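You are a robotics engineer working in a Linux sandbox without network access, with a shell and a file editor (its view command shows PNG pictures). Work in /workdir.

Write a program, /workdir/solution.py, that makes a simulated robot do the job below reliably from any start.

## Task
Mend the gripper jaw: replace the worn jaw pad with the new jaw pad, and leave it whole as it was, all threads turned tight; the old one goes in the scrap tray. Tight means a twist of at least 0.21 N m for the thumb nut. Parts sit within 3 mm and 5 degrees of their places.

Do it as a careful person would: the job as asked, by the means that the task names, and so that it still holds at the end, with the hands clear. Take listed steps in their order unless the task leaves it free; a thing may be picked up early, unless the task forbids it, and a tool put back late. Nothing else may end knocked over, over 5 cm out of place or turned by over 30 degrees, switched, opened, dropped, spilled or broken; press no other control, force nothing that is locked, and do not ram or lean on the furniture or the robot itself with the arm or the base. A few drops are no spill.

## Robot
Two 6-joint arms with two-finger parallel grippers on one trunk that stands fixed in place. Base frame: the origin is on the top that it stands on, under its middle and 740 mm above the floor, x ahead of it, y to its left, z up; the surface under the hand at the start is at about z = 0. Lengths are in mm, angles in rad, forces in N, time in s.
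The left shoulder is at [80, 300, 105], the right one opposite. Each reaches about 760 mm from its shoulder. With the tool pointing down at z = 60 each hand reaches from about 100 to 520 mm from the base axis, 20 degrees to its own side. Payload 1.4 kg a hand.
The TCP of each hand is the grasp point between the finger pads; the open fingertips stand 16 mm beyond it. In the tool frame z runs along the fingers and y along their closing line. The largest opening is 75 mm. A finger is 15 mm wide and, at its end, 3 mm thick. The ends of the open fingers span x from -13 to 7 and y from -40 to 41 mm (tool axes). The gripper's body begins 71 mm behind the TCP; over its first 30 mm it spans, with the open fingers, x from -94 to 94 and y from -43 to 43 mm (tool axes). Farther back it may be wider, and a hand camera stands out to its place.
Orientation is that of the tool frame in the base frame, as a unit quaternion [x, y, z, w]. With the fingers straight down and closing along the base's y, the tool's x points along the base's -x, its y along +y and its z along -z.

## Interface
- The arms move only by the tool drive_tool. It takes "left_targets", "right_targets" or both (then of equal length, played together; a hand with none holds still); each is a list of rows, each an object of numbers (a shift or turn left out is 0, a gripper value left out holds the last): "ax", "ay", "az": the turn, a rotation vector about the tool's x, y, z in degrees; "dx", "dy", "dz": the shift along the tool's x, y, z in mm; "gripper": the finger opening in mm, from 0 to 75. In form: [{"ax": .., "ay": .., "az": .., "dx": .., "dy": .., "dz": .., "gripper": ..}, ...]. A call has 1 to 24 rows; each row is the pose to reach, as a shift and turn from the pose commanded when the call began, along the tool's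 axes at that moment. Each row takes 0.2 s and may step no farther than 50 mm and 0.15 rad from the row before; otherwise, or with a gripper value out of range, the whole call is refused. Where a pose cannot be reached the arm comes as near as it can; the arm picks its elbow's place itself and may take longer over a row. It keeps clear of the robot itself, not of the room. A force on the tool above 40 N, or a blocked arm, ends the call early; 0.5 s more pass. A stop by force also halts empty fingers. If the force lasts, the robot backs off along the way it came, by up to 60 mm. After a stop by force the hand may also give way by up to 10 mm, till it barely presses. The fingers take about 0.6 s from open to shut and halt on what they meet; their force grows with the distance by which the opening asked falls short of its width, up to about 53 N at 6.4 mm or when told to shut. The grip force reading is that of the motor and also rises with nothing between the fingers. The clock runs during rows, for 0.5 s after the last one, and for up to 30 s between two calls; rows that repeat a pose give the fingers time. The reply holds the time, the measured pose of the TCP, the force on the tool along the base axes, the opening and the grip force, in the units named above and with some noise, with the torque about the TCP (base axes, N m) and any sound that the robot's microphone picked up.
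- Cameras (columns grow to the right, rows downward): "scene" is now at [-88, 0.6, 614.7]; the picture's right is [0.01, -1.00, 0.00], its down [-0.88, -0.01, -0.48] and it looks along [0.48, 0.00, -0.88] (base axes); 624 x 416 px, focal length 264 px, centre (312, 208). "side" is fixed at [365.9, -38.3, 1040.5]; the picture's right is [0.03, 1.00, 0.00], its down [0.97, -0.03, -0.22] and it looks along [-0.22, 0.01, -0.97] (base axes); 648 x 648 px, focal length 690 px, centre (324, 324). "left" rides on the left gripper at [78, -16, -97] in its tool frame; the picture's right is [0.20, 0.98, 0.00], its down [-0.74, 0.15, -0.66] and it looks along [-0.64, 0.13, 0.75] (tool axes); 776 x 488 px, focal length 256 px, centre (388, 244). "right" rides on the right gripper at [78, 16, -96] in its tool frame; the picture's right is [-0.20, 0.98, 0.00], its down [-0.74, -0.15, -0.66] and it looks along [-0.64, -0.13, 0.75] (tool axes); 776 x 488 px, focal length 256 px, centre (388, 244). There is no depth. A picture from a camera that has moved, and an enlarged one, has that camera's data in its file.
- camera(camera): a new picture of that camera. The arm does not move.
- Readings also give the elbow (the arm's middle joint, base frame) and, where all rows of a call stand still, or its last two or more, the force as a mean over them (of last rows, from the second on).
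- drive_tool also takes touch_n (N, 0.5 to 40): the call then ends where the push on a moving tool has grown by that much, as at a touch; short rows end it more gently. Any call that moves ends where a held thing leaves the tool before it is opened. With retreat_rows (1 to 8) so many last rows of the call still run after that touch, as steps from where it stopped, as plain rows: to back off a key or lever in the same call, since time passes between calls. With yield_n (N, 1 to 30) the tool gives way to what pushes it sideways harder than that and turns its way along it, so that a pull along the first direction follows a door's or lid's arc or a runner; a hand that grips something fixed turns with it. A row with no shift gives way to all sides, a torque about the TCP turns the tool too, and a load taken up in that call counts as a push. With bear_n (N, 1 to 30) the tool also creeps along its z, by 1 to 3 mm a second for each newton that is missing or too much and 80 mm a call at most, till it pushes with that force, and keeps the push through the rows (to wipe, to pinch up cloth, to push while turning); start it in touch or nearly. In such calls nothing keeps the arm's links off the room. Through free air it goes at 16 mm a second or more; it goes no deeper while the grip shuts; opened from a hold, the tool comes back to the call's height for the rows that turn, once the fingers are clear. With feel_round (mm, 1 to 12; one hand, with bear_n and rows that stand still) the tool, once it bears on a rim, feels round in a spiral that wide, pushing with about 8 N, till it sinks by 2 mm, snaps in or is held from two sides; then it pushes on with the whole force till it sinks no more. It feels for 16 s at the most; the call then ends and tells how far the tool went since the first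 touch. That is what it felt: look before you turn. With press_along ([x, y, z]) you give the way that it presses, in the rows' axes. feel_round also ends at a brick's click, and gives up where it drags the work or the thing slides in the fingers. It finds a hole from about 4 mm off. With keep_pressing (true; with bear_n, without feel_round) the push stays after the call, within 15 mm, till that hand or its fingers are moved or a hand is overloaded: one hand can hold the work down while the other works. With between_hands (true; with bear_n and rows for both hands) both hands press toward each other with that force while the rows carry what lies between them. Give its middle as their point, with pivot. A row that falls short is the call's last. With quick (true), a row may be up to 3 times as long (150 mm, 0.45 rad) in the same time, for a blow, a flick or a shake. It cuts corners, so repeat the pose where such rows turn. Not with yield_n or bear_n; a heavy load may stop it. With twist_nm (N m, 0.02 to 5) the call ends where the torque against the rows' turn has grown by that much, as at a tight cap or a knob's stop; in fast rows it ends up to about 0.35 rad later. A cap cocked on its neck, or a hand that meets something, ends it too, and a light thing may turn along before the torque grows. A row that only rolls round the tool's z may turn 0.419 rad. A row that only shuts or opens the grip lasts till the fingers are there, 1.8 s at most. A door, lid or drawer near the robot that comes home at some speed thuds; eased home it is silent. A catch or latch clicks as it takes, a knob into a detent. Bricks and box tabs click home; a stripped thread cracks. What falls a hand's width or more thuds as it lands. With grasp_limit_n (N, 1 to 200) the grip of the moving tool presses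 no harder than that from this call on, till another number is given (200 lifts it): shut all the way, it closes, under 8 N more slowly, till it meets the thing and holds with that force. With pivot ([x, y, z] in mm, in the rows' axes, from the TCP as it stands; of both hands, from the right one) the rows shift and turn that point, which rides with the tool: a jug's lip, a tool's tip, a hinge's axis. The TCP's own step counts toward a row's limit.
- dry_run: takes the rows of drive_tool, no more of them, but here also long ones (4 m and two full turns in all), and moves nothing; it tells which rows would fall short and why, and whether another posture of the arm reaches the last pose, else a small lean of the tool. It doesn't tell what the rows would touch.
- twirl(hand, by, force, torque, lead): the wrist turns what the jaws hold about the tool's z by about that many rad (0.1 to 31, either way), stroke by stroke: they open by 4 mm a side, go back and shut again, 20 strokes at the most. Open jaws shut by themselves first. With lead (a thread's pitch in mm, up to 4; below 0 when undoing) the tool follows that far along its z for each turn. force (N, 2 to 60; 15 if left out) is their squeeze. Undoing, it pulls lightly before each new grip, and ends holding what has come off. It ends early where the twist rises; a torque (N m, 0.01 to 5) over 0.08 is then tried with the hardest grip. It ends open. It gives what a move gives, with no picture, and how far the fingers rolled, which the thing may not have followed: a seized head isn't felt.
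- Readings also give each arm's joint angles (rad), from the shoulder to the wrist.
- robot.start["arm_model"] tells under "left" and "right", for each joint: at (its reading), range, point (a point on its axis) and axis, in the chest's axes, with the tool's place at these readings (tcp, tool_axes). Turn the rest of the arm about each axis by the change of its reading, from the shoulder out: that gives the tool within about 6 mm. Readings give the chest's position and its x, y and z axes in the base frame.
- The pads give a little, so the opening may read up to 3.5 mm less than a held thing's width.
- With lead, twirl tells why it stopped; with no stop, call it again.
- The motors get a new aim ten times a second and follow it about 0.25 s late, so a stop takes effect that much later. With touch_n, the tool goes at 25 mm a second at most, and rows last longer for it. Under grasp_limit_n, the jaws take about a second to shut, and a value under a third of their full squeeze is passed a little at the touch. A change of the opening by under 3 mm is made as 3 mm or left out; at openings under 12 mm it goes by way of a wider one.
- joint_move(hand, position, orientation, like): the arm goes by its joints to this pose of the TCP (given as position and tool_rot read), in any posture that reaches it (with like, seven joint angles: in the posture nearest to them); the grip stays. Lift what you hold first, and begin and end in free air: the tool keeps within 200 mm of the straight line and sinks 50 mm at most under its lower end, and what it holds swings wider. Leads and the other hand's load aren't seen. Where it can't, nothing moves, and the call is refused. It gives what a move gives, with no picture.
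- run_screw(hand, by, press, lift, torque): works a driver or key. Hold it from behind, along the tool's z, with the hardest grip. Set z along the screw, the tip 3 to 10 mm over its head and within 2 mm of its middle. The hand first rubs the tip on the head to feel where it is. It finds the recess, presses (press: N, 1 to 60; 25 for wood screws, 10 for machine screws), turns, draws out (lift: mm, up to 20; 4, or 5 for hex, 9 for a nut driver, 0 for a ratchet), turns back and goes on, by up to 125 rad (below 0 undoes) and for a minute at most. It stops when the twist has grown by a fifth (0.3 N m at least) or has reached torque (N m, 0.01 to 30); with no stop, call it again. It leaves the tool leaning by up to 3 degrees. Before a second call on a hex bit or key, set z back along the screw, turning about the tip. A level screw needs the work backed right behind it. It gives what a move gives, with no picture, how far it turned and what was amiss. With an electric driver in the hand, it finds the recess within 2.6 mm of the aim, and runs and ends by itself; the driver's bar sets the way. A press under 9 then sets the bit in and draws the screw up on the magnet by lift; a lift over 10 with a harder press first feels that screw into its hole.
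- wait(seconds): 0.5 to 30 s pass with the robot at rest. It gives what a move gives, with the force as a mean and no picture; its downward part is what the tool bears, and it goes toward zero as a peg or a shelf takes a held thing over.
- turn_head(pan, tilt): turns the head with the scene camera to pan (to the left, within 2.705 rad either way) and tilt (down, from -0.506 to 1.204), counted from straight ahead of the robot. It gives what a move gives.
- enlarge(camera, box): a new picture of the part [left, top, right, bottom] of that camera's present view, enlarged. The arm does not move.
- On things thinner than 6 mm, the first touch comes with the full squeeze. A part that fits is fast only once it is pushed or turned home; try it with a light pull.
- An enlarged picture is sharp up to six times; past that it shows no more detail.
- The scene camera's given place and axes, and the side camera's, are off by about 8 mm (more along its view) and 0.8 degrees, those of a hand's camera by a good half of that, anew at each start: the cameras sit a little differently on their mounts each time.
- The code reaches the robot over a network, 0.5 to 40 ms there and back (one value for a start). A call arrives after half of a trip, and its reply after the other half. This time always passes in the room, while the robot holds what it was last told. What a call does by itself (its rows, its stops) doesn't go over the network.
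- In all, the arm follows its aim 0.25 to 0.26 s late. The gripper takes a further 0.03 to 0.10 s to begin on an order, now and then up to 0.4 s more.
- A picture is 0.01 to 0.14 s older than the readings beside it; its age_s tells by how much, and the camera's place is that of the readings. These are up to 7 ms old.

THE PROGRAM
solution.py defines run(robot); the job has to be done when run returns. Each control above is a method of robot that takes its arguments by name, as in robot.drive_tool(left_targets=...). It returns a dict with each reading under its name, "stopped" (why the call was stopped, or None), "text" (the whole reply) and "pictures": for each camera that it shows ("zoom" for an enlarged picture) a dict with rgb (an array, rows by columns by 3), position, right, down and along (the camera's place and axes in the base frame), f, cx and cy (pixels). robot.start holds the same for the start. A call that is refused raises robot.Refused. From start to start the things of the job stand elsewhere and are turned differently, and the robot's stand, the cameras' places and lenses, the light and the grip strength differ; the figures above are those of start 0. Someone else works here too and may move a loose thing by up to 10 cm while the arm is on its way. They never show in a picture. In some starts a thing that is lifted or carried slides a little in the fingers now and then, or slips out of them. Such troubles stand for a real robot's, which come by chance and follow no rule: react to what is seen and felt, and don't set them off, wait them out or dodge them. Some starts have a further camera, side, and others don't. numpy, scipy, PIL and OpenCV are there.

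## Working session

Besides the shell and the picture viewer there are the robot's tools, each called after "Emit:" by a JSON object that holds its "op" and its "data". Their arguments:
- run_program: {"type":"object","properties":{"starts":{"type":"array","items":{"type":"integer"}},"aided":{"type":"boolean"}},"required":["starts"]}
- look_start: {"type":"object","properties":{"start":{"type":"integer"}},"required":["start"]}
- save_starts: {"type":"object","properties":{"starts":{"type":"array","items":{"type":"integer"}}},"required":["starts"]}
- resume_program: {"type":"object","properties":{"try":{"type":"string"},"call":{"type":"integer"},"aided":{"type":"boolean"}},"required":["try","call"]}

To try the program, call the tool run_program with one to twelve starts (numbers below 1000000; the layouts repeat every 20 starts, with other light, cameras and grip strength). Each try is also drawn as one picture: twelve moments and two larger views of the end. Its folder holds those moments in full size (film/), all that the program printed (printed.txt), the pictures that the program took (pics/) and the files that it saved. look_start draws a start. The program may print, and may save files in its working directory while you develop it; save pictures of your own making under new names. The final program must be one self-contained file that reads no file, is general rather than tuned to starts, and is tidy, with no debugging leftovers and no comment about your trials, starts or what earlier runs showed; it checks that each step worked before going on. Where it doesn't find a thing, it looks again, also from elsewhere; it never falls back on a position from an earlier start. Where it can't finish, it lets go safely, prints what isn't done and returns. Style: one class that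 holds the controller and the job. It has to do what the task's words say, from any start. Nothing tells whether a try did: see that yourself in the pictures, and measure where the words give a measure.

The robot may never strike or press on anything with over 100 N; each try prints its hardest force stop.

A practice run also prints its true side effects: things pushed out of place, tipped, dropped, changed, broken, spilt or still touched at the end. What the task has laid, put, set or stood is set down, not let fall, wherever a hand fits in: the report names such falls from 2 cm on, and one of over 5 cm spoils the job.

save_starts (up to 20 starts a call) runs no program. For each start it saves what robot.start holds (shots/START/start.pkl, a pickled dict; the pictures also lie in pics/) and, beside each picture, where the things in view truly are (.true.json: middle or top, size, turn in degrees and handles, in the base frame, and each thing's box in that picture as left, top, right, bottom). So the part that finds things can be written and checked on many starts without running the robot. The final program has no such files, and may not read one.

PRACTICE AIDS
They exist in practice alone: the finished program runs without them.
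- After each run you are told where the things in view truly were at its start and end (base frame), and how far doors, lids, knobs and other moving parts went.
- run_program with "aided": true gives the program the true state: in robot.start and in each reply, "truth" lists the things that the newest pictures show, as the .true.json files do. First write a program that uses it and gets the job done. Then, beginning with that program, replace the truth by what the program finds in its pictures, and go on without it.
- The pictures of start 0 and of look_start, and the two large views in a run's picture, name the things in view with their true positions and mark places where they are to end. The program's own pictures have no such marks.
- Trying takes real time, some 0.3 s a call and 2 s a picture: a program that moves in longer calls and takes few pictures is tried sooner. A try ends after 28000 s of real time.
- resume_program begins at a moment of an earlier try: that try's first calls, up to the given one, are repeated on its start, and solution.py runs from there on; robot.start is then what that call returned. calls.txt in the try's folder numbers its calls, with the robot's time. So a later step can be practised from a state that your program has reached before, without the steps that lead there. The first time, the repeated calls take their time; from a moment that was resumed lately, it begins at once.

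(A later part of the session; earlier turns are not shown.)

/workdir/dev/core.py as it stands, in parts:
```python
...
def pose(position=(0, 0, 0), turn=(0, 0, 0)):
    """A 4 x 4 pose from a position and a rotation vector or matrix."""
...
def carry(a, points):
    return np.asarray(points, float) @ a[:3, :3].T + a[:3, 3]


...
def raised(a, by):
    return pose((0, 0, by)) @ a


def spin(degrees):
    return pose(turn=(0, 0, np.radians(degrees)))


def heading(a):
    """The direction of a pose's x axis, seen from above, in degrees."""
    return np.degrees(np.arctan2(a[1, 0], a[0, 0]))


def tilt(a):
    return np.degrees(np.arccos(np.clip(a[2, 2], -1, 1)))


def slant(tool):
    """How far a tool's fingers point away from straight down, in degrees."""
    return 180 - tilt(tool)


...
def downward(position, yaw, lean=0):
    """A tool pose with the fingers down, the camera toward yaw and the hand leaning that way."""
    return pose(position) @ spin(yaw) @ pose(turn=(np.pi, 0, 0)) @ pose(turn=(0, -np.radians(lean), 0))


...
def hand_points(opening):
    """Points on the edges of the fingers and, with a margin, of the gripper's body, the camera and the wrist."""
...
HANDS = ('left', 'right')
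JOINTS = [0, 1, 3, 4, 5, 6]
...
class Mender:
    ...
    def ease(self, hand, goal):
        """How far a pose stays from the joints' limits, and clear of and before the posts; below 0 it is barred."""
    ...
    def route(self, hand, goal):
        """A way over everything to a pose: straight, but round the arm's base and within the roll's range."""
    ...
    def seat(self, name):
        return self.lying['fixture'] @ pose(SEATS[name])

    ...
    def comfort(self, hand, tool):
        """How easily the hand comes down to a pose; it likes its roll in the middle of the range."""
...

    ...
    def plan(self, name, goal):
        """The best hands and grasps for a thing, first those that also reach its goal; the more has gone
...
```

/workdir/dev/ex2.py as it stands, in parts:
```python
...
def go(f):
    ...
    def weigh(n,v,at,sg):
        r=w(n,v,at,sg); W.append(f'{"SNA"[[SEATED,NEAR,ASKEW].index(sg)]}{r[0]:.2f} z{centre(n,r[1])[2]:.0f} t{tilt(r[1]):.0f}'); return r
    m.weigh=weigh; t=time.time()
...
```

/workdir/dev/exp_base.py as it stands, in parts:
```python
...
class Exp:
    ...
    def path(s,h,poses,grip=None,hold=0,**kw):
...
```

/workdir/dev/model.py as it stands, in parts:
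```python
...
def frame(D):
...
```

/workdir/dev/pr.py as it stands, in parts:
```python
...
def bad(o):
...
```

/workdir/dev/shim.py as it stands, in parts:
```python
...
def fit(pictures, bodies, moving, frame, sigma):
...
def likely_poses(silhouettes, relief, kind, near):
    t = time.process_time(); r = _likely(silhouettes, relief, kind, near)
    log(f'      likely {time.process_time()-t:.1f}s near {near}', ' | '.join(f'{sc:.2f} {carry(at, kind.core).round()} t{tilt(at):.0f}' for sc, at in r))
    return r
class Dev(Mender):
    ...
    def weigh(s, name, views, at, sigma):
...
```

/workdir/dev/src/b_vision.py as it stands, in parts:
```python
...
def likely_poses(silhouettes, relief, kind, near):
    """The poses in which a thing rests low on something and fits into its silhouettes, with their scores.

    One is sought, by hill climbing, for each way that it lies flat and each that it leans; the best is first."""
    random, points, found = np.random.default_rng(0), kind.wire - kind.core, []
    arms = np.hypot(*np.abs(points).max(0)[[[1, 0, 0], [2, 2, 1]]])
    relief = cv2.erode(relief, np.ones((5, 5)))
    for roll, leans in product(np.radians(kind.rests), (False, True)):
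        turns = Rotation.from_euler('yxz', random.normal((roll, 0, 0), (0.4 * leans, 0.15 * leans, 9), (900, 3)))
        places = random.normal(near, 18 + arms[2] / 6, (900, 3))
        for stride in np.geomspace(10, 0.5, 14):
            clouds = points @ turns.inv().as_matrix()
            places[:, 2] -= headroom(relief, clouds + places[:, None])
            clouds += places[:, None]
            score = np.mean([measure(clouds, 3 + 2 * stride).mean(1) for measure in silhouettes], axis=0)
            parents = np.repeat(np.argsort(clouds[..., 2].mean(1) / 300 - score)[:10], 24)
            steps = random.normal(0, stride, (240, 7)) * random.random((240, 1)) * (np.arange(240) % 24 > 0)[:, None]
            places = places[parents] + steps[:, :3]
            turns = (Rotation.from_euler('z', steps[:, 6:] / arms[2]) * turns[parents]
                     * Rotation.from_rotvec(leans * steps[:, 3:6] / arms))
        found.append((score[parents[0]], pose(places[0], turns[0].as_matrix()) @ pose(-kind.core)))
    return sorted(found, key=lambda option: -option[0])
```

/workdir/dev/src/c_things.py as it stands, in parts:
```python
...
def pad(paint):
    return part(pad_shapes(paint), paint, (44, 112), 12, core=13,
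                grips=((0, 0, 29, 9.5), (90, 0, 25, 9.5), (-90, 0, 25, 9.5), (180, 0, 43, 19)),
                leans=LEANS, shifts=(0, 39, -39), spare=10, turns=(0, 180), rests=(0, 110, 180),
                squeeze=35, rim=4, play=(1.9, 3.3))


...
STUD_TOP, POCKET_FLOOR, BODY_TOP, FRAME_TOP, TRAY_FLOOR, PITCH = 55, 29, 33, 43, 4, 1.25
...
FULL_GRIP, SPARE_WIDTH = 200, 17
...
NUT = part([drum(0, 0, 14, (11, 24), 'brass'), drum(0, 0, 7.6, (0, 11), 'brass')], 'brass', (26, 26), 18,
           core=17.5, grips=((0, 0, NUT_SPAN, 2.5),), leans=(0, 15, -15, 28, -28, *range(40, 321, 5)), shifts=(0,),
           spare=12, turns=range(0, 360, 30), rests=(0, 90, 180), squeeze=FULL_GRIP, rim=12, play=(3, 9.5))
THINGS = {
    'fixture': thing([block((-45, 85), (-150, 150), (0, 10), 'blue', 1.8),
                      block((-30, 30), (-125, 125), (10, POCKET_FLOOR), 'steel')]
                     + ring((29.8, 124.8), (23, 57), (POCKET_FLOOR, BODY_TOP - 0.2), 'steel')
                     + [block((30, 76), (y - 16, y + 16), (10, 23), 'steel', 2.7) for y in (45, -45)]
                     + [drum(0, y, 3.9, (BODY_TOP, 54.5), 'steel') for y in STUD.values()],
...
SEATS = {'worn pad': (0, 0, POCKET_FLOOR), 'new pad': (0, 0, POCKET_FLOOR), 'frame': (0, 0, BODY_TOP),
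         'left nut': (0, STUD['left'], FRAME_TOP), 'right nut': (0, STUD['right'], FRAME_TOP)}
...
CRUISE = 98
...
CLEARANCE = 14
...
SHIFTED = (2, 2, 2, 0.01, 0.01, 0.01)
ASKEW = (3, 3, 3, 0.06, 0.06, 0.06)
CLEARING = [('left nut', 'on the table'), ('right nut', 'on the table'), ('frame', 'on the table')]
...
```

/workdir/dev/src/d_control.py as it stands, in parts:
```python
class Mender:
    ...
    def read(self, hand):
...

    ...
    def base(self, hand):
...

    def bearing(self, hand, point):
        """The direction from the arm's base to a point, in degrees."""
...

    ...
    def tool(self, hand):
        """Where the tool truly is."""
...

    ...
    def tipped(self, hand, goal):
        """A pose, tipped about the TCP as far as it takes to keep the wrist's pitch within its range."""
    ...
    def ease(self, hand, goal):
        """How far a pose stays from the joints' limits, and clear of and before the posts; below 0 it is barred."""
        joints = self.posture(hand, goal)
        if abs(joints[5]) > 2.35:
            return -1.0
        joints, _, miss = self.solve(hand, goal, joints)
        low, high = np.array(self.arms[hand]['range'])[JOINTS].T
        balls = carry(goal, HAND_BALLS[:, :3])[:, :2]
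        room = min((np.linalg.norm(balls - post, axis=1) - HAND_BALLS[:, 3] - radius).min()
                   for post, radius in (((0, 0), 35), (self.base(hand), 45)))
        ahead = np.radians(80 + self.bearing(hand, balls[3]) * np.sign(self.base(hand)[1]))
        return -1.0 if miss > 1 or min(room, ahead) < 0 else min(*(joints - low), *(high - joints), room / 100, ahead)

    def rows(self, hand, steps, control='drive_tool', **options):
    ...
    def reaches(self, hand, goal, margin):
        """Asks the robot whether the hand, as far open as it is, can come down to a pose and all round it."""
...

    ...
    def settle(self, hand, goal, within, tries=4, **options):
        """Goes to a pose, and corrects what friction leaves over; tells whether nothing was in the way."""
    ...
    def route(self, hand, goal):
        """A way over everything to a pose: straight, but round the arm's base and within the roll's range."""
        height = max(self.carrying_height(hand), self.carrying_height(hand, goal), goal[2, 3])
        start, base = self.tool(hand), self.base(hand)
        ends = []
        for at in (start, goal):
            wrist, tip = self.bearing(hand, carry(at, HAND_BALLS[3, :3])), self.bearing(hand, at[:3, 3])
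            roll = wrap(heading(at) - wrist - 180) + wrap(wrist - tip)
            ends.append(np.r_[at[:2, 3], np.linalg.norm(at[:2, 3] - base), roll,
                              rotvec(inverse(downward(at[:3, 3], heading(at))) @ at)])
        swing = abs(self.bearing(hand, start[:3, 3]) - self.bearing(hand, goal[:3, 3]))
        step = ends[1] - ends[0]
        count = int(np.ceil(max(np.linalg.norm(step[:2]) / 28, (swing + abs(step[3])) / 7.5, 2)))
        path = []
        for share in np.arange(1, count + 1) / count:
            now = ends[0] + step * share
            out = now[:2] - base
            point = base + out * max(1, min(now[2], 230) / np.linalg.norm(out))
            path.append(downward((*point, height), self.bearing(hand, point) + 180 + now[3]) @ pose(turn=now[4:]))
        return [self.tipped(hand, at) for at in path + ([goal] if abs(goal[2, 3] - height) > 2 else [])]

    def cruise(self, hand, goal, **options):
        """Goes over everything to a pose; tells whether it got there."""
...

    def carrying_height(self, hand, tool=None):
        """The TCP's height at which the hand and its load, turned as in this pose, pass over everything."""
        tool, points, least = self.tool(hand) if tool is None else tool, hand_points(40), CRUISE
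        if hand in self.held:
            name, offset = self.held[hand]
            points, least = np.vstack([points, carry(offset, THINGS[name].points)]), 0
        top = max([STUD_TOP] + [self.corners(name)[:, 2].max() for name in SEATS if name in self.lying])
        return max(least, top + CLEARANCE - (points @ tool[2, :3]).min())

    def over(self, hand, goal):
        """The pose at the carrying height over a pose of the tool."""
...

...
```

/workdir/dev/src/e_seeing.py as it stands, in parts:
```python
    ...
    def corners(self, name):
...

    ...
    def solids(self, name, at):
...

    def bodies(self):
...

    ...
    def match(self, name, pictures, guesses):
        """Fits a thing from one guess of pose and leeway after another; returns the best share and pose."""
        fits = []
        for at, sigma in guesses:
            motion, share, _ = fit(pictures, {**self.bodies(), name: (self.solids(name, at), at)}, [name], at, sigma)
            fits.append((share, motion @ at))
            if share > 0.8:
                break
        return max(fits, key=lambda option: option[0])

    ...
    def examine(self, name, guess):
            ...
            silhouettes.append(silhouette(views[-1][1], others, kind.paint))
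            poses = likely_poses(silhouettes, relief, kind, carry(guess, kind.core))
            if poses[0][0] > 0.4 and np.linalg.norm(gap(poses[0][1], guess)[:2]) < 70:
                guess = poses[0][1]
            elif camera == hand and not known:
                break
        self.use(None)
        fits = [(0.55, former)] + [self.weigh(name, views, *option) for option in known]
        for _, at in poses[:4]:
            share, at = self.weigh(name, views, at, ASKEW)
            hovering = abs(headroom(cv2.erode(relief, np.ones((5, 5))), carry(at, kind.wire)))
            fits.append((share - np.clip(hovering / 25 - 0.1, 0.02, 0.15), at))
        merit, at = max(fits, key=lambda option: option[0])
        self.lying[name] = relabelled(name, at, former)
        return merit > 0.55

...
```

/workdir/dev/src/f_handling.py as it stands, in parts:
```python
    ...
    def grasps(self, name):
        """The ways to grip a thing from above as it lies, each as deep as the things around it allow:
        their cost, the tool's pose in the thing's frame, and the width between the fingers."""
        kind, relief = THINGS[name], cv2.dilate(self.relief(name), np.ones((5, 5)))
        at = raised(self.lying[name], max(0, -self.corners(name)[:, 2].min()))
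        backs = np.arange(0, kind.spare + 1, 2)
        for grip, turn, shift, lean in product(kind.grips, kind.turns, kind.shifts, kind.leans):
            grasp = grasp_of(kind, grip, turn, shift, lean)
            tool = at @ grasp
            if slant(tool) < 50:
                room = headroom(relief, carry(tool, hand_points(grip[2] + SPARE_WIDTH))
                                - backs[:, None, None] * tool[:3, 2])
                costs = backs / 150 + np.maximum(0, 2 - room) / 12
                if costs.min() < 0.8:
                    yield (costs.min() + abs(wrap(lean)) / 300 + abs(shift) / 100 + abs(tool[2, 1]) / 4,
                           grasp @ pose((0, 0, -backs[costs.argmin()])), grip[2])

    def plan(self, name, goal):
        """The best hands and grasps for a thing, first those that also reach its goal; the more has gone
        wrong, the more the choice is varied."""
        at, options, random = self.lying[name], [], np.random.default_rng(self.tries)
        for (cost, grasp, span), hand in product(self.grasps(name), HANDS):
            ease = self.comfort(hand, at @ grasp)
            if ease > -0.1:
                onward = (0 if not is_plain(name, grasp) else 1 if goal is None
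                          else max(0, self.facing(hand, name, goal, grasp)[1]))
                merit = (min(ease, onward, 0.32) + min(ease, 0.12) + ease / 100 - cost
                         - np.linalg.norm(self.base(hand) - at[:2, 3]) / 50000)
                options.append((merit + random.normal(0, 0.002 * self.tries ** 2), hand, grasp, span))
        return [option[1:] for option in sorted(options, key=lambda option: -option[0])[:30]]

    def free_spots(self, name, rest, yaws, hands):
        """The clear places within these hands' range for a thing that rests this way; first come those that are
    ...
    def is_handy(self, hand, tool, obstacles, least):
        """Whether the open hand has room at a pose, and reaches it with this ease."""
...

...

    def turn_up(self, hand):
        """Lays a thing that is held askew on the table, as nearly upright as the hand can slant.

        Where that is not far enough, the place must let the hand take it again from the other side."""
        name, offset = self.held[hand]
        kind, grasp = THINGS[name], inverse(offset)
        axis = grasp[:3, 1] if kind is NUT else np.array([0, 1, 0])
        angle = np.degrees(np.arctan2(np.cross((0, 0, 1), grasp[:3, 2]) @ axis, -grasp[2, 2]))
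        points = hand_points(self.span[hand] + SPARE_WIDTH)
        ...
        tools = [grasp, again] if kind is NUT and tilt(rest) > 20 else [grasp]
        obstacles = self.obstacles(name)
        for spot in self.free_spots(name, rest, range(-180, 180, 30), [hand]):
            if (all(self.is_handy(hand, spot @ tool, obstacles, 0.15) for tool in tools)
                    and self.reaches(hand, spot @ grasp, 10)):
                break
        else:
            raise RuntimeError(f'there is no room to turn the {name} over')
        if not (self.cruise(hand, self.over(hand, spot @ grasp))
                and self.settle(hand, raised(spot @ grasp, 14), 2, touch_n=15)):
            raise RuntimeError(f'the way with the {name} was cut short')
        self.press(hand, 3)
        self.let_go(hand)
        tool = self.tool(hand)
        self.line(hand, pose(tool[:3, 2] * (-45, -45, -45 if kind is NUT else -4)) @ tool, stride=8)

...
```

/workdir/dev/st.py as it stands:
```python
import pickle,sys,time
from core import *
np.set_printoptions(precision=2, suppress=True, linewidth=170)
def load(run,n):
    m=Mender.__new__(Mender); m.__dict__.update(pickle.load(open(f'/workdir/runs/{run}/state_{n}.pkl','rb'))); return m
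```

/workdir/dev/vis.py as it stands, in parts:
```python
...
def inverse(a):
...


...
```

```bash
cd /workdir/dev; cp -r src src_old5; python - <<'E'
import re
def sub(f,a,b):
    s=open('src/'+f).read(); assert s.count(a)==1,(f,a,s.count(a)); open('src/'+f,'w').write(s.replace(a,b))
# ease
sub('d_control.py','''        ahead = np.radians(80 + self.bearing(hand, balls[3]) * np.sign(self.base(hand)[1]))
        return -1.0 if miss > 1 or min(room, ahead) < 0 else min(*(joints - low), *(high - joints), room / 100, ahead)
''','''        ahead = (np.radians(80 + self.bearing(hand, balls[3]) * np.sign(self.base(hand)[1]))
                 + max(0, 200 - np.linalg.norm(balls[3] - self.base(hand))) / 100)
        return -1.0 if miss > 1 or ahead < 0 else min(*(joints - low), *(high - joints), room / 100, ahead)
''')
sub('d_control.py','''"""How far a pose stays from the joints' limits, and clear of and before the posts; below 0 it is barred."""''',
 '''"""How far a pose stays from the joints' limits, and clear of and before the posts; at -1 it is barred."""''')
# route
sub('d_control.py','''        return [self.tipped(hand, at) for at in path + ([goal] if abs(goal[2, 3] - height) > 2 else [])]
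''','''        path[:-1] = [self.before_leaflet(hand, at) for at in path[:-1]]
        return [self.tipped(hand, at) for at in path + ([goal] if abs(goal[2, 3] - height) > 2 else [])]

    def bulk(self, hand):
        """Points on the hand and its load, in the tool's frame."""
        if hand not in self.held:
            return hand_points(40)
        name, offset = self.held[hand]
        return np.vstack([hand_points(40), carry(offset, THINGS[name].wire)])

    def before_leaflet(self, hand, tool):
        """A pose, drawn back as far as it takes to keep the hand and its load off the leaflet."""
        if 'leaflet' not in self.lying:
            return tool
        leaflet = self.lying['leaflet']
        x, y, z = carry(inverse(leaflet) @ tool, self.bulk(hand)).T
        return pose(-leaflet[:3, 0] * max(0, (x + 10 - z / 2 - np.maximum(np.abs(y) - 230, 0)).max())) @ tool
''')
sub('d_control.py','''        tool, points, least = self.tool(hand) if tool is None else tool, hand_points(40), CRUISE
        if hand in self.held:
            name, offset = self.held[hand]
            points, least = np.vstack([points, carry(offset, THINGS[name].points)]), 0
        top = max([STUD_TOP] + [self.corners(name)[:, 2].max() for name in SEATS if name in self.lying])
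        return max(least, top + CLEARANCE - (points @ tool[2, :3]).min())
''','''        tool = self.tool(hand) if tool is None else tool
        top = max([STUD_TOP] + [self.corners(name)[:, 2].max() for name in SEATS if name in self.lying])
        return max(0 if hand in self.held else CRUISE, top + CLEARANCE - (self.bulk(hand) @ tool[2, :3]).min())
''')
# turn_up
s=open('src/f_handling.py').read()
a=s.index('    def turn_up(self, hand):'); b=s.index("        if not (self.cruise(hand, self.over(hand, spot @ grasp))")
s=s[:a]+'''    def turning_pose(self, hand):
        """A pose of the tool in which a thing that is held askew meets the table as nearly upright as can be.

        Where that is not far enough for a nut, the place must let the hand take it again from the other side."""
        name, offset = self.held[hand]
        kind, grasp, obstacles = THINGS[name], inverse(offset), self.obstacles(name)
        axis = grasp[:3, 1] if kind is NUT else np.array([0, 1, 0])
        angle = np.degrees(np.arctan2(np.cross((0, 0, 1), grasp[:3, 2]) @ axis, -grasp[2, 2]))
        points = hand_points(self.span[hand] + SPARE_WIDTH)
        for lean in np.sign(angle) * np.arange(min(abs(angle), 58), 0, -4):
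            rest = pose(turn=axis * np.radians(angle - lean))
            rest = raised(rest, -carry(rest, kind.points)[:, 2].min())
            if carry(rest @ grasp, points[points[:, 2] < -30])[:, 2].min() < 2:
                continue
            again = pose(kind.core, axis * np.radians(2 * lean)) @ pose(-kind.core) @ grasp
            tools = [grasp, again] if kind is NUT and tilt(rest) > 20 else [grasp]
            for spot in self.free_spots(name, rest, range(-180, 180, 30), [hand]):
                if (all(self.is_handy(hand, spot @ tool, obstacles, 0.12) for tool in tools)
                        and self.reaches(hand, spot @ grasp, 10)):
                    return spot @ grasp
        raise RuntimeError(f'there is no room to turn the {name} over')

    def turn_up(self, hand):
        """Lays a thing that is held askew on the table, so that it falls on the face that is nearer its foot."""
        name, goal = self.held[hand][0], self.turning_pose(hand)
'''+s[b:]
s=s.replace('''        if not (self.cruise(hand, self.over(hand, spot @ grasp))
                and self.settle(hand, raised(spot @ grasp, 14), 2, touch_n=15)):
''','''        if not (self.cruise(hand, self.over(hand, goal)) and self.settle(hand, raised(goal, 14), 2, touch_n=15)):
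''').replace("-45 if kind is NUT else -4","-45 if THINGS[name] is NUT else -4")
open('src/f_handling.py','w').write(s)
sub('f_handling.py','if ease > -0.1:','if ease > -0.2:')
sub('f_handling.py','[:30]]','[:40]]')
sub('f_handling.py','abs(tool[2, 1]) / 4,','abs(tool[2, 1]),')
sub('c_things.py','''grips=((0, 0, 29, 9.5), (90, 0, 25, 9.5), (-90, 0, 25, 9.5), (180, 0, 43, 19)),''',
 '''grips=((0, 0, 29, 9.5), (14, 0, 29, 13), (-14, 0, 29, 13), (90, 0, 25, 9.5), (-90, 0, 25, 9.5),
                       (180, 0, 43, 19)),''')
# fits of lying things in level axes
sub('e_seeing.py','''            motion, share, _ = fit(pictures, {**self.bodies(), name: (self.solids(name, at), at)}, [name], at, sigma)
''','''            axes = pose(carry(at, THINGS[name].core)) @ spin(heading(at)) if name in SEATS.keys() & self.lying else at
            motion, share, _ = fit(pictures, {**self.bodies(), name: (self.solids(name, at), at)}, [name], axes, sigma)
''')
sub('b_vision.py','''pose(places[0], turns[0].as_matrix()) @ pose(-kind.core)))''','''pose(places[0], turns[0].as_matrix()) @ pose(-kind.core), leans))''')
sub('e_seeing.py','''        for _, at in poses[:4]:
            share, at = self.weigh(name, views, at, ASKEW)
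''','''        for _, at, leans in poses:
            share, at = self.weigh(name, views, at, ASKEW if leans else FLAT)
''')
sub('c_things.py','''ASKEW = (''','''FLAT = (5, 5, 1.2, 0.01, 0.01, 0.15)
ASKEW = (''')
E
sed -i 's/for sc, at in r))/for sc, at, _ in r))/' shim.py; sed -i 's/"SNA"\[\[SEATED,NEAR,ASKEW\]/"SNAF"[[SEATED,NEAR,ASKEW,FLAT]/' ex2.py; ./mk.sh; R=../runs; (python ex2.py $R/034_start202/exam_05*.pkl $R/034_start202/exam_06*.pkl $R/034_start200/exam*.pkl > /tmp/e1.txt 2>&1 &) ; python ex2.py $R/034_start217/exam*.pkl $R/034_start213/exam*.pkl; sleep 20; cat /tmp/e1.txt
```

```text
217/0161 left nut 4 True [300.3 106.1  55.6] t0 TRUE ([300.0, 110.0, 62.0], 63.0, 0) 16s S0.93 z56 t0 | N0.00 z12 t2 | A0.57 z63 t42 | A0.57 z66 t64 | F0.45 z66 t90 | A0.45 z67 t86 | F0.93 z62 t0 | F0.38 z56 t180
217/0369 right nut 4 True [300.  -68.7  55.5] t0 TRUE ([300.0, -70.0, 62.0], -134.0, 0) 16s S0.91 z55 t0 | N0.00 z12 t1 | A0.59 z63 t28 | A0.45 z66 t85 | A0.47 z67 t73 | F0.46 z66 t90 | F0.93 z61 t0 | F0.41 z57 t180
217/0643 left nut 4 True [230.5 132.   12.4] t180 TRUE ([233.0, 133.0, 12.0], -118.0, 180) 12s N0.00 z12 t1 | F0.95 z12 t180 | A0.94 z12 t180 | A0.59 z8 t59 | A0.49 z8 t57 | F0.40 z11 t90 | F0.89 z2 t0
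217/0692 left nut 4 True [209.7 190.4  13.4] t90 TRUE ([212.0, 191.0, 14.0], -56.0, 90) 13s N0.62 z14 t106 | A0.88 z13 t90 | A0.87 z13 t90 | F0.87 z13 t90 | A0.48 z19 t167 | F0.53 z10 t0 | F0.51 z13 t180
217/0734 left nut 4 True [212.1 199.5  11. ] t0 TRUE ([214.0, 201.0, 12.0], -13.0, 0) 14s N0.82 z11 t8 | A0.81 z11 t7 | F0.89 z11 t0 | A0.41 z16 t88 | F0.40 z16 t90 | A0.62 z21 t157 | F0.87 z21 t180
217/0846 right nut 4 True [ 223.9 -138.7   11.6] t0 TRUE ([226.0, -137.0, 12.0], -157.0, 0) 14s S0.08 z55 t0 | N0.02 z12 t1 | A0.81 z12 t4 | A0.52 z18 t104 | F0.84 z12 t0 | A0.50 z16 t46 | F0.50 z17 t90 | F0.77 z22 t180
213/0161 left nut 4 True [224.4  98.9  10.9] t4 TRUE ([243.0, 99.0, 12.0], -14.0, 0) 14s N0.03 z12 t1 | A0.97 z11 t4 | A0.58 z21 t150 | F0.97 z11 t0 | A0.62 z16 t40 | F0.44 z17 t90 | F0.92 z22 t180
202/0538 left nut 4 True [194.2 172.   13.3] t109 TRUE ([202.0, 178.0, 14.0], -61.0, 90) 14s N0.60 z13 t109 | A0.48 z11 t91 | F0.52 z14 t90 | A0.43 z13 t81 | A0.49 z17 t161 | F0.51 z10 t0 | F0.48 z15 t180
202/0565 left nut 4 True [194.3 171.6  13.6] t90 TRUE ([202.0, 178.0, 14.0], -61.0, 90) 13s N0.59 z12 t109 | A0.87 z14 t90 | F0.45 z12 t90 | A0.43 z14 t73 | A0.50 z17 t164 | F0.52 z10 t0 | F0.49 z16 t180
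202/0600 left nut 4 True [194.2 171.5  13.8] t90 TRUE ([202.0, 178.0, 14.0], -61.0, 90) 11s N0.62 z13 t108 | F0.89 z14 t90 | A0.46 z11 t90 | A0.47 z11 t89 | A0.51 z17 t161 | F0.52 z10 t0 | F0.48 z16 t180
202/0635 left nut 4 True [194.3 171.5  13.7] t90 TRUE ([202.0, 178.0, 14.0], -61.0, 90) 10s N0.61 z13 t107 | A0.89 z14 t89 | A0.89 z14 t89 | F0.90 z14 t90 | A0.49 z17 t161 | F0.51 z10 t0 | F0.48 z16 t180
202/0684 left nut 4 True [153.8 135.1  11.3] t0 TRUE ([162.0, 142.0, 12.0], 17.0, 0) 13s N0.84 z11 t8 | A0.86 z11 t6 | F0.94 z11 t0 | A0.57 z12 t25 | A0.51 z19 t143 | F0.46 z16 t90 | F0.90 z22 t180
200/0392 new pad 4 True [263.6 292.4   9.8] t1 TRUE ([261.0, 297.0, 13.0], -57.0, 0) 16s N0.99 z10 t1 | F0.53 z12 t111 | A0.53 z11 t111 | A0.53 z11 t111 | F0.99 z10 t1 | A0.96 z10 t3 | F0.59 z10 t179
200/0439 new pad 4 True [281.9 113.5  31.7] t40 TRUE ([279.0, 118.0, 32.0], -36.0, 39) 20s N0.05 z13 t1 | A0.97 z32 t40 | A0.46 z29 t116 | A0.49 z31 t104 | F0.26 z28 t110 | F0.36 z27 t0 | F0.39 z19 t179
```

```bash
cd /workdir/dev; python - <<'E'
from st import *
m=load('034_start200',470); hand,=m.held; m.reaches=lambda *a:True
t=time.time(); g=m.turning_pose(hand); print(g[:3,3],heading(g),slant(g),tilt(g@m.held[hand][1]),m.comfort(hand,g),time.time()-t)
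m=load('034_start205',394)
for dx in (0,-8,8):
    m.lying['new pad']=pose((dx,0,0))@m.lying['new pad']
    t=time.time(); P=m.plan('new pad',m.seat('new pad')); print(len(P),time.time()-t, m.lying['new pad'][:2,3])
    print(' '.join(f"{h[0]}{g[1,3]:.0f}/{np.degrees(np.arcsin(g[1,2])):.0f}/{np.degrees(np.arcsin(g[0,2])):.0f}/{heading(m.lying['new pad']@g):.0f}:{m.comfort(h,m.lying['new pad']@g):.2f}" for h,g,s in P))
    m.lying['new pad']=pose((-dx,0,0))@m.lying['new pad']
m=load('034_start205',285); m.tool0=m.tool
g=downward((243,67,87),90); m.tool=lambda h:g; m.held['left']=('frame',inverse(g)@raised(m.lying.pop('frame'),36))
for p in m.route('left',downward((280,424,87),-150)): print(p[:3,3].round(),round(heading(p)),end=' | ')
E
```

```text
[137.66  96.06  30.97] -112.80170284096424 46.82677883603131 43.941914251077144 0.15863917361884922 2.5348410606384277
40 2.694092273712158 [ 64.06 163.56]
l2/-10/0/20:0.11 l3/-20/-0/-160:0.13 l-0/0/-14/-160:0.31 l2/-10/-14/-158:0.34 l7/-28/-12/27:0.32 l5/-20/-13/25:0.29 l-2/10/-14/-163:0.21 l0/-0/0/20:0.03 l4/-20/-13/-155:0.35 l2/-10/-0/-160:0.04 l-2/10/-0/-160:0.03 l-0/0/-0/-160:-0.00 l3/-20/0/20:0.02 l4/-28/0/20:0.00 l-3/20/-0/-160:-0.05 l2/-10/-14/22:0.04 r4/-20/-13/-155:0.07 r2/-10/-14/-158:0.02 l41/-10/-0/-160:0.18 l39/-0/0/20:0.08 l37/10/0/20:0.11 l-36/-20/0/20:0.14 l39/0/-0/-160:0.06 l-39/0/-0/-160:0.05 l43/-20/-0/-160:0.34 l0/-0/14/20:-0.08 l41/-10/0/20:0.01 l-35/-28/0/20:0.05 l-37/-10/-0/-160:-0.01 l37/10/-0/-160:0.00 l45/-28/0/20:0.07 l-36/-20/-0/-160:0.01 l34/20/-0/-160:0.02 l44/-20/0/20:0.01 l33/28/-0/-160:0.01 l39/0/-14/-160:0.32 l-39/0/-14/-160:0.17 l39/-0/-14/20:0.10 l41/-10/-14/-158:0.33 l41/-10/-14/22:0.32
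40 2.5167508125305176 [ 56.06 163.56]
l2/-10/0/20:0.12 l-0/0/-14/-160:0.31 l2/-10/-14/-158:0.34 l7/-28/-12/27:0.34 l3/-20/-0/-160:0.07 l5/-20/-13/25:0.26 l4/-20/-13/-155:0.35 l-2/10/-14/-163:0.18 l-2/10/-0/-160:0.02 l3/-20/0/20:0.01 l2/-10/-0/-160:-0.01 l-0/0/-0/-160:-0.03 l4/-28/0/20:-0.02 r4/-20/-13/-155:0.06 r2/-10/-14/-158:0.01 l-3/20/-0/-160:-0.11 l41/-10/-0/-160:0.12 l39/-0/0/20:0.08 l0/-0/14/20:-0.05 l-36/-20/0/20:0.15 l-39/0/-0/-160:0.04 l43/-20/-0/-160:0.27 l39/0/-0/-160:0.01 l37/10/0/20:0.05 l-35/-28/0/20:0.05 l41/-10/0/20:-0.01 l34/20/-0/-160:0.01 l-37/-10/-0/-160:-0.03 l45/-28/0/20:0.02 l37/10/-0/-160:-0.03 l39/0/-14/-160:0.31 l-36/-20/-0/-160:-0.03 l-39/0/-14/-160:0.14 l44/-20/0/20:-0.02 l41/-10/-14/-158:0.33 l41/-10/-14/22:0.30 l37/10/-14/-163:0.28 l-37/-10/-14/-158:0.25 l39/-0/-14/20:0.06 l-35/-20/-13/-155:0.29
40 2.402329683303833 [ 72.06 163.56]
l3/-20/-0/-160:0.19 l0/-0/0/20:0.10 l2/-10/0/20:0.11 l-0/0/-14/-160:0.31 l2/-10/-0/-160:0.08 l5/-20/-13/25:0.31 l2/-10/-14/-158:0.34 l-2/10/-14/-163:0.24 l7/-28/-12/27:0.31 l4/-20/-13/-155:0.35 l-0/0/-0/-160:0.03 l-2/10/-0/-160:0.04 l3/-20/0/20:0.04 l4/-28/0/20:0.03 l-3/20/-0/-160:0.01 l2/-10/-14/22:0.08 r4/-20/-13/-155:0.09 r2/-10/-14/-158:0.04 l39/0/-0/-160:0.11 l41/-10/-0/-160:0.24 l37/10/0/20:0.18 l39/-0/0/20:0.08 l-36/-20/0/20:0.13 l-39/0/-0/-160:0.05 l43/-20/-0/-160:0.35 l44/-28/0/20:0.12 l37/10/-0/-160:0.04 l-37/-10/0/20:0.02 l-37/-10/-0/-160:0.02 l-36/-20/-0/-160:0.05 l41/-10/0/20:0.03 l43/-20/0/20:0.05 l-35/-28/0/20:0.06 l33/28/-0/-160:0.08 l-4/28/-0/-160:-0.17 l34/20/-0/-160:0.04 l-41/10/-0/-160:-0.02 l0/-0/14/20:-0.12 l39/0/-14/-160:0.33 l-39/0/-14/-160:0.21
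[245.  88.  87.] 95 | [247. 109.  87.] 101 | [250. 130.  87.] 107 | [252. 151.  87.] 113 | [254. 172.  87.] 120 | [262. 190.  87.] 127 | [271. 208.  87.] 134 | [269. 227.  87.] 142 | [257. 245.  87.] 150 | [246. 265.  87.] 158 | [237. 286.  87.] 166 | [230. 308.  87.] 174 | [230. 331.  87.] -178 | [231. 352.  87.] -170 | [256. 378.  87.] -163 | [278. 403.  87.] -156 | [280. 424.  87.] -150 | 
```

```bash
cd /workdir/dev; cat > pr2.py <<'E'
from st import *
from pr import bad
class R: pass
r=R(); r.start=pickle.load(open('/workdir/shots/5/start.pkl','rb')); m=Mender(r); m.error={h:np.zeros(17) for h in HANDS}
def links(hand,j):
    arm, at, pts = m.arms[hand], m.chest, []
    for index, angle in zip(JOINTS, j):
        axis = np.array(arm['axis'][index]) / np.linalg.norm(arm['axis'][index]); point = np.array(arm['point'][index])
        pts.append(carry(at, point)); at = at @ pose(point, axis * (angle - arm['at'][index])) @ pose(-point)
    return np.array(pts)
if __name__=='__main__':
  for o in pickle.load(open(f'/workdir/runs/035_start25/probe.pkl','rb')):
    if o['hand']=='left' and o['side'] in (0,12,-12) and abs(o['lean'])<=20 and (o['side']==0 or o['lean']==0):
        L=links('left',o['j']); print(o['turn'],o['shift'],o['lean'],o['side'],o['g'][:3,3].round(),'wrist',carry(o['g'],(-44,0,-170)).round(),'pitch',L[3].round(),'elbow',L[2].round(),o['j'].round(2),f"e{m.ease('left',o['g']):.2f}",[b-o['n'] for b in bad(o)],o['text'].split('(')[-1][:70] if bad(o) else '')
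E
python pr2.py
```

```text
0 0 -20 0 [ 69. 164.  22.] wrist [-25. 130. 167.] pitch [-32. 113. 234.] elbow [ 63. 306. 367.] [ 2.03 -0.1   2.47  1.03  1.81 -0.73] e-1.00 [-1, 0, 1, 2, 3, 4, 5, 6, 7, 8, 9, 10] row 8: the arm would meet the robot's body; short by 8.0 mm and 0.07 r
0 0 -10 0 [ 70. 164.  22.] wrist [  2. 140. 182.] pitch [ -0. 132. 252.] elbow [ 77. 347. 359.] [ 1.91 -0.27  2.52  1.    1.7  -0.87] e-1.00 [-1, 0, 1, 2, 3, 4, 5, 6, 7, 8, 9, 10] row 8: the arm would meet the robot's body; short by 8.0 mm and 0.07 r
0 0 0 0 [ 72. 165.  22.] wrist [ 31. 150. 192.] pitch [ 31. 150. 262.] elbow [ 76. 383. 347.] [ 1.76 -0.41  2.56  0.99  1.57 -1.03] e0.10 [-1, 0, 1, 2, 3, 4, 5, 6, 7, 8, 9, 10] row 8: the arm would meet the robot's body; short by 8.0 mm and 0.07 r
0 0 0 12 [ 73. 163.  22.] wrist [ 43. 115. 189.] pitch [ 42. 102. 257.] elbow [ 63. 329. 364.] [ 1.66 -0.19  2.44  1.08  1.48 -1.14] e-1.00 [1, 2, 3, 4, 5, 6, 7, 8, 9, 10] row 10: the arm would meet the robot's body; short by 27.0 mm and 0.01
0 0 0 -12 [ 71. 167.  22.] wrist [ 18. 185. 189.] pitch [ 22. 195. 258.] elbow [105. 425. 320.] [ 1.92 -0.62  2.68  0.92  1.7  -0.89] e-0.08 [-1, 0, 1, 2, 3, 4, 5, 6, 7, 8, 9, 10] row 8: the arm would meet the robot's body; short by 12.0 mm and 0.087
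0 0 10 0 [ 74. 166.  22.] wrist [ 61. 161. 197.] pitch [ 60. 165. 267.] elbow [ 60. 408. 336.] [ 1.57 -0.51  2.59  1.    1.41 -1.22] e0.09 [-1, 0, 1, 2, 3, 4, 5, 6, 7, 8, 9, 10] row 8: the arm would meet the robot's body; short by 10.0 mm and 0.07 
0 0 20 0 [ 75. 166.  22.] wrist [ 91. 172. 197.] pitch [ 89. 175. 267.] elbow [ 34. 412. 332.] [ 1.34 -0.54  2.61  1.03  1.22 -1.44] e0.02 [-1, 0, 1, 2, 3, 4, 5, 6, 7, 8, 9, 10] row 8: the arm would meet the robot's body; short by 10.0 mm and 0.07 
0 39 -20 0 [106. 177.  22.] wrist [ 12. 143. 167.] pitch [  9. 128. 235.] elbow [ 71. 337. 362.] [ 1.86 -0.23  2.56  1.02  1.85 -0.9 ] e-1.00 [-1, 1, 2, 3, 4, 5, 6, 7, 8, 9, 10] row 8: the arm would meet the robot's body; short by 3.0 mm and 0.035 
0 39 -10 0 [107. 178.  22.] wrist [ 39. 153. 182.] pitch [ 38. 147. 252.] elbow [ 71. 377. 350.] [ 1.71 -0.38  2.59  1.01  1.72 -1.07] e0.19 [1, 2, 3, 4, 5, 6, 7, 8, 9, 10] row 10: the arm would meet the robot's body; short by 27.0 mm and 0.01
0 39 0 0 [109. 178.  22.] wrist [ 67. 163. 192.] pitch [ 67. 163. 262.] elbow [ 54. 404. 338.] [ 1.52 -0.49  2.6   1.03  1.57 -1.27] e0.07 [1, 2, 3, 4, 5, 6, 7, 8, 9, 10] row 10: the arm would meet the robot's body; short by 26.0 mm and 0.01
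0 39 0 12 [109. 176.  22.] wrist [ 80. 128. 189.] pitch [ 81. 114. 257.] elbow [ 55. 342. 361.] [ 1.46 -0.24  2.48  1.11  1.52 -1.34] e0.21 [1, 2, 3, 4, 5, 6, 8, 9] row 10: the arm would meet the robot's body; short by 26.0 mm and 0.0 
0 39 0 -12 [108. 180.  22.] wrist [ 55. 198. 189.] pitch [ 55. 212. 257.] elbow [ 68. 460. 297.] [ 1.62 -0.75  2.72  0.98  1.65 -1.18] e-0.28 [-1, 0, 1, 2, 3, 4, 5, 6, 7, 8, 9, 10] row 8: the arm would meet the robot's body; short by 4.0 mm and 0.035 
0 39 10 0 [110. 179.  22.] wrist [ 97. 174. 197.] pitch [ 96. 175. 267.] elbow [ 28. 409. 333.] [ 1.29 -0.53  2.6   1.06  1.4  -1.5 ] e0.01 [1, 2, 3, 4, 5, 6, 7, 8, 9, 10] row 10: the arm would meet the robot's body; short by 27.0 mm and 0.01
0 39 20 0 [112. 179.  22.] wrist [127. 185. 197.] pitch [128. 181. 267.] elbow [  8. 391. 337.] [ 1.05 -0.49  2.59  1.11  1.23 -1.75] e0.03 [1, 2, 3, 4, 5, 6, 7, 8, 9, 10] row 10: the arm would meet the robot's body; short by 27.0 mm and 0.01
0 -39 -20 0 [ 32. 151.  22.] wrist [-61. 117. 167.] pitch [-71.  99. 234.] elbow [ 45. 278. 369.] [ 2.15  0.02  2.35  1.05  1.78 -0.61] e-1.00 [-2, -1, 0, 1, 2, 3, 4, 5, 6, 7, 8, 9, 10] row 7: the arm would meet the robot's body; short by 30.0 mm and 0.297
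0 -39 -10 0 [ 34. 151.  22.] wrist [-35. 126. 182.] pitch [-39. 118. 252.] elbow [ 68. 315. 366.] [ 2.07 -0.14  2.42  0.99  1.69 -0.72] e-1.00 [] 
0 -39 0 0 [ 35. 152.  22.] wrist [ -6. 137. 192.] pitch [ -6. 136. 262.] elbow [ 81. 353. 357.] [ 1.95 -0.3   2.49  0.95  1.57 -0.84] e-1.00 [4, 8] row 13: the arm would meet the robot's body; short by 4.0 mm and 0.0 r
0 -39 0 12 [ 36. 150.  22.] wrist [  7. 102. 189.] pitch [  3.  90. 258.] elbow [ 62. 309. 367.] [ 1.84 -0.11  2.37  1.05  1.45 -0.97] e-1.00 [-1, 1, 2, 3, 5, 6, 7, 9, 10] row 8: the arm would meet the robot's body; short by 9.0 mm and 0.052 
0 -39 0 -12 [ 35. 154.  22.] wrist [-19. 172. 189.] pitch [-14. 179. 258.] elbow [110. 383. 342.] [ 2.12 -0.46  2.61  0.86  1.73 -0.69] e-1.00 [3, 4, 7, 8] row 12: the arm would meet the robot's body; short by 7.0 mm and 0.0 r
0 -39 10 0 [ 37. 152.  22.] wrist [ 24. 148. 197.] pitch [ 25. 154. 267.] elbow [ 81. 388. 345.] [ 1.81 -0.43  2.55  0.92  1.43 -0.98] e0.03 [3, 4, 7, 8] row 12: the arm would meet the robot's body; short by 8.0 mm and 0.0 r
0 -39 20 0 [ 38. 153.  22.] wrist [ 54. 159. 197.] pitch [ 53. 168. 266.] elbow [ 65. 411. 334.] [ 1.62 -0.52  2.6   0.92  1.25 -1.15] e0.12 [2, 3, 4, 5, 7, 8, 9] row 11: the arm would meet the robot's body; short by 15.0 mm and 0.0 
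180 0 -20 0 [ 75. 166.  22.] wrist [169. 200. 167.] pitch [176. 191. 236.] elbow [ 14. 343. 355.] [ 0.75 -0.32  2.62  1.    1.26  1.08] e0.18 [-1, 0, 1, 2, 3, 4, 5, 6, 7, 8, 9, 10] row 9: the arm would meet the robot's body; short by 9.0 mm and 0.017 
180 0 -10 0 [ 74. 166.  22.] wrist [142. 190. 182.] pitch [144. 187. 252.] elbow [  3. 376. 342.] [ 0.93 -0.45  2.63  1.01  1.4   1.28] e0.07 [-1, 0, 1, 2, 3, 4, 5, 6, 7, 8, 9, 10] row 9: the arm would meet the robot's body; short by 7.0 mm and 0.0 ra
180 0 0 0 [ 72. 165.  22.] wrist [113. 180. 192.] pitch [113. 180. 262.] elbow [ 15. 401. 334.] [ 1.15 -0.52  2.62  1.04  1.57  1.5 ] e0.01 [-1, 0, 1, 2, 3, 4, 5, 6, 7, 8, 9, 10] row 9: the arm would meet the robot's body; short by 6.0 mm and 0.0 ra
180 0 0 12 [ 71. 167.  22.] wrist [101. 215. 189.] pitch [ 94. 228. 257.] elbow [-14. 454. 287.] [ 1.13 -0.81  2.74  1.    1.55  1.48] e-0.36 [-1, 0, 1, 2, 3, 4, 5, 6, 7, 8, 9, 10] row 9: the arm would meet the robot's body; short by 13.0 mm and 0.017
180 0 0 -12 [ 73. 163.  22.] wrist [126. 145. 189.] pitch [132. 131. 257.] elbow [ 41. 343. 360.] [ 1.17 -0.26  2.49  1.12  1.58  1.52] e0.38 [1, 2, 3, 4, 5, 6, 7, 8, 9, 10] row 11: the arm would meet the robot's body; short by 24.0 mm and 0.0 
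180 0 10 0 [ 70. 164.  22.] wrist [ 83. 169. 197.] pitch [ 84. 167. 267.] elbow [ 40. 406. 336.] [ 1.39 -0.51  2.59  1.09  1.74  1.74] e0.03 [0, 1, 2, 3, 4, 5, 6, 7, 8, 9, 10] row 10: the arm would meet the robot's body; short by 6.0 mm and 0.0 r
180 0 20 0 [ 69. 164.  22.] wrist [ 53. 158. 197.] pitch [ 54. 148. 266.] elbow [ 63. 388. 346.] [ 1.61 -0.42  2.55  1.15  1.89  1.98] e0.08 [0, 1, 2, 3, 4, 5, 6, 7, 8, 9, 10] row 10: the arm would meet the robot's body; short by 7.0 mm and 0.0 r
180 39 -20 0 [ 38. 153.  22.] wrist [132. 187. 167.] pitch [134. 182. 237.] elbow [ 13. 375. 346.] [ 1.01 -0.42  2.68  0.96  1.23  1.35] e0.04 [1, 2, 3, 4, 5, 6, 7, 8, 9, 10] row 10: the arm would meet the robot's body; short by 18.0 mm and 0.0 
180 39 -10 0 [ 37. 152.  22.] wrist [105. 177. 182.] pitch [105. 177. 252.] elbow [ 23. 400. 336.] [ 1.22 -0.5   2.65  0.99  1.4   1.57] e0.01 [1, 2, 3, 4, 5, 6, 7, 8, 9, 10] row 10: the arm would meet the robot's body; short by 13.0 mm and 0.0 
180 39 0 0 [ 35. 152.  22.] wrist [ 77. 167. 192.] pitch [ 77. 167. 262.] elbow [ 46. 406. 336.] [ 1.45 -0.5   2.61  1.03  1.57  1.79] e0.04 [1, 2, 3, 4, 5, 6, 7, 8, 9, 10] row 10: the arm would meet the robot's body; short by 9.0 mm and 0.0 r
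180 39 0 12 [ 35. 154.  22.] wrist [ 64. 202. 189.] pitch [ 64. 216. 257.] elbow [ 53. 465. 293.] [ 1.53 -0.78  2.73  0.99  1.63  1.87] e-0.32 [1, 2, 3, 4, 5, 6, 7, 8, 9, 10] row 10: the arm would meet the robot's body; short by 16.0 mm and 0.0 
180 39 0 -12 [ 36. 150.  22.] wrist [ 89. 132. 189.] pitch [ 92. 117. 257.] elbow [ 52. 344. 361.] [ 1.4  -0.25  2.48  1.11  1.53  1.74] e0.28 [2, 3, 4, 5, 7, 8, 9] row 11: the arm would meet the robot's body; short by 15.0 mm and 0.0 
180 39 10 0 [ 34. 151.  22.] wrist [ 47. 156. 197.] pitch [ 47. 150. 267.] elbow [ 68. 390. 345.] [ 1.66 -0.43  2.55  1.09  1.73  2.01] e0.05 [2, 3, 4, 5, 6, 7, 8, 9] row 11: the arm would meet the robot's body; short by 21.0 mm and 0.0 
180 -39 -20 0 [112. 179.  22.] wrist [205. 213. 167.] pitch [218. 204. 235.] elbow [ 32. 317. 364.] [ 0.54 -0.2   2.54  1.02  1.3   0.86] e0.39 [1, 2, 4, 5, 8, 9] row 10: the arm would meet the robot's body; short by 20.0 mm and 0.0 
180 -39 -10 0 [110. 179.  22.] wrist [179. 204. 182.] pitch [183. 199. 252.] elbow [  4. 346. 352.] [ 0.68 -0.36  2.58  1.01  1.42  1.03] e0.23 [1, 2, 4, 5, 6, 8, 9] row 10: the arm would meet the robot's body; short by 12.0 mm and 0.0 
180 -39 0 0 [109. 178.  22.] wrist [150. 193. 192.] pitch [150. 193. 262.] elbow [ -5. 377. 340.] [ 0.87 -0.47  2.6   1.02  1.57  1.22] e0.10 [1, 2, 3, 4, 5, 6, 8, 9, 10] row 10: the arm would meet the robot's body; short by 19.0 mm and 0.0 
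180 -39 0 12 [108. 180.  22.] wrist [137. 228. 189.] pitch [127. 237. 257.] elbow [-54. 406. 301.] [ 0.75 -0.73  2.72  0.97  1.48  1.11] e-0.25 [1, 2, 3, 4, 5, 6, 7, 8, 9, 10] row 10: the arm would meet the robot's body; short by 25.0 mm and 0.0 
180 -39 0 -12 [109. 176.  22.] wrist [163. 158. 189.] pitch [171. 147. 257.] elbow [ 36. 333. 362.] [ 0.94 -0.23  2.47  1.1   1.63  1.3 ] e0.43 [1, 2, 3, 4, 5, 6, 8, 9] row 10: the arm would meet the robot's body; short by 24.0 mm and 0.0 
180 -39 10 0 [107. 178.  22.] wrist [120. 182. 197.] pitch [120. 184. 267.] elbow [  8. 400. 333.] [ 1.09 -0.53  2.6   1.05  1.74  1.44] e0.02 [1, 2, 3, 4, 5, 6, 7, 8, 9, 10] row 10: the arm would meet the robot's body; short by 24.0 mm and 0.0 
180 -39 20 0 [106. 177.  22.] wrist [ 90. 171. 197.] pitch [ 92. 169. 267.] elbow [ 34. 405. 336.] [ 1.33 -0.51  2.59  1.09  1.92  1.69] e0.02 [1, 2, 3, 4, 5, 6, 7, 8, 9, 10] row 10: the arm would meet the robot's body; short by 24.0 mm and 0.0 
```

```bash
cd /workdir/dev; python - <<'E'
from st import *
rows=pickle.load(open('/tmp/rows.pkl','rb'))
T=np.array([r[1] for r in rows]); L=np.array([r[2] for r in rows]); y=np.array([r[3] for r in rows]); K=np.array([r[4] for r in rows])
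def tp(p): return T[:,:3,:3]@np.array(p,float)+T[:,:3,3]
base=L[:,0].copy(); base[:,2]=0
low=T[:,2,3]<30
d=np.linalg.norm(np.maximum(np.abs(T[:,:2,3]-base[:,:2])-[40,105],0),axis=1)
for a in range(0,100,8):
    s=low&(d>=a)&(d<a+8); print(a,s.sum(),(~y[s]).sum(),end=' | ')
print()
# post
for name,p in (('wrist',(-44,0,-170)),('cam',(75,0,-100)),('body',(-44,0,-85))):
    d=np.linalg.norm(tp(p)[:,:2]-[-20,0],axis=1); print(name,np.sort(d[~y])[:40:5])
w=tp((-44,0,-170))[:,:2]; b=base[:,:2]; t=np.clip((([-20,0]-b)*(w-b)).sum(1)/((w-b)**2).sum(1),0,1); d=np.linalg.norm(b+t[:,None]*(w-b)-[-20,0],axis=1); print('fore',np.sort(d[~y])[:80:8])
for name,p in (('tcp',(0,0,0)),('wrist',(-44,0,-170)),('cam',(75,0,-100)),('body',(-44,0,-85))):
    d=np.linalg.norm(tp(p)[:,:2]-b,axis=1); print('own',name,np.sort(d[~y])[:40:5])
E
```

```text
0 2119 0 | 8 317 13 | 16 397 14 | 24 744 28 | 32 426 95 | 40 571 83 | 48 152 18 | 56 170 46 | 64 87 19 | 72 54 8 | 80 39 6 | 88 41 7 | 96 42 3 | 
wrist [ 41.15  73.65  85.35  89.98  94.71  97.81  99.99 103.27]
cam [53.3  68.66 71.93 72.69 73.66 75.53 77.48 79.61]
body [ 79.48  93.63  99.95 107.39 108.55 109.43 111.96 113.29]
fore [41.15 53.63 69.83 73.65 81.02 84.68 89.97 92.52 94.54 95.31]
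own tcp [113.53 115.94 118.53 126.42 128.42 128.95 129.09 129.83]
own wrist [ 59.56  83.37  96.85 105.35 122.59 128.12 131.24 132.01]
own cam [62.14 78.41 82.97 86.47 88.67 91.34 93.21 95.24]
own body [101.47 114.81 121.33 127.4  131.09 132.   134.32 136.91]
```

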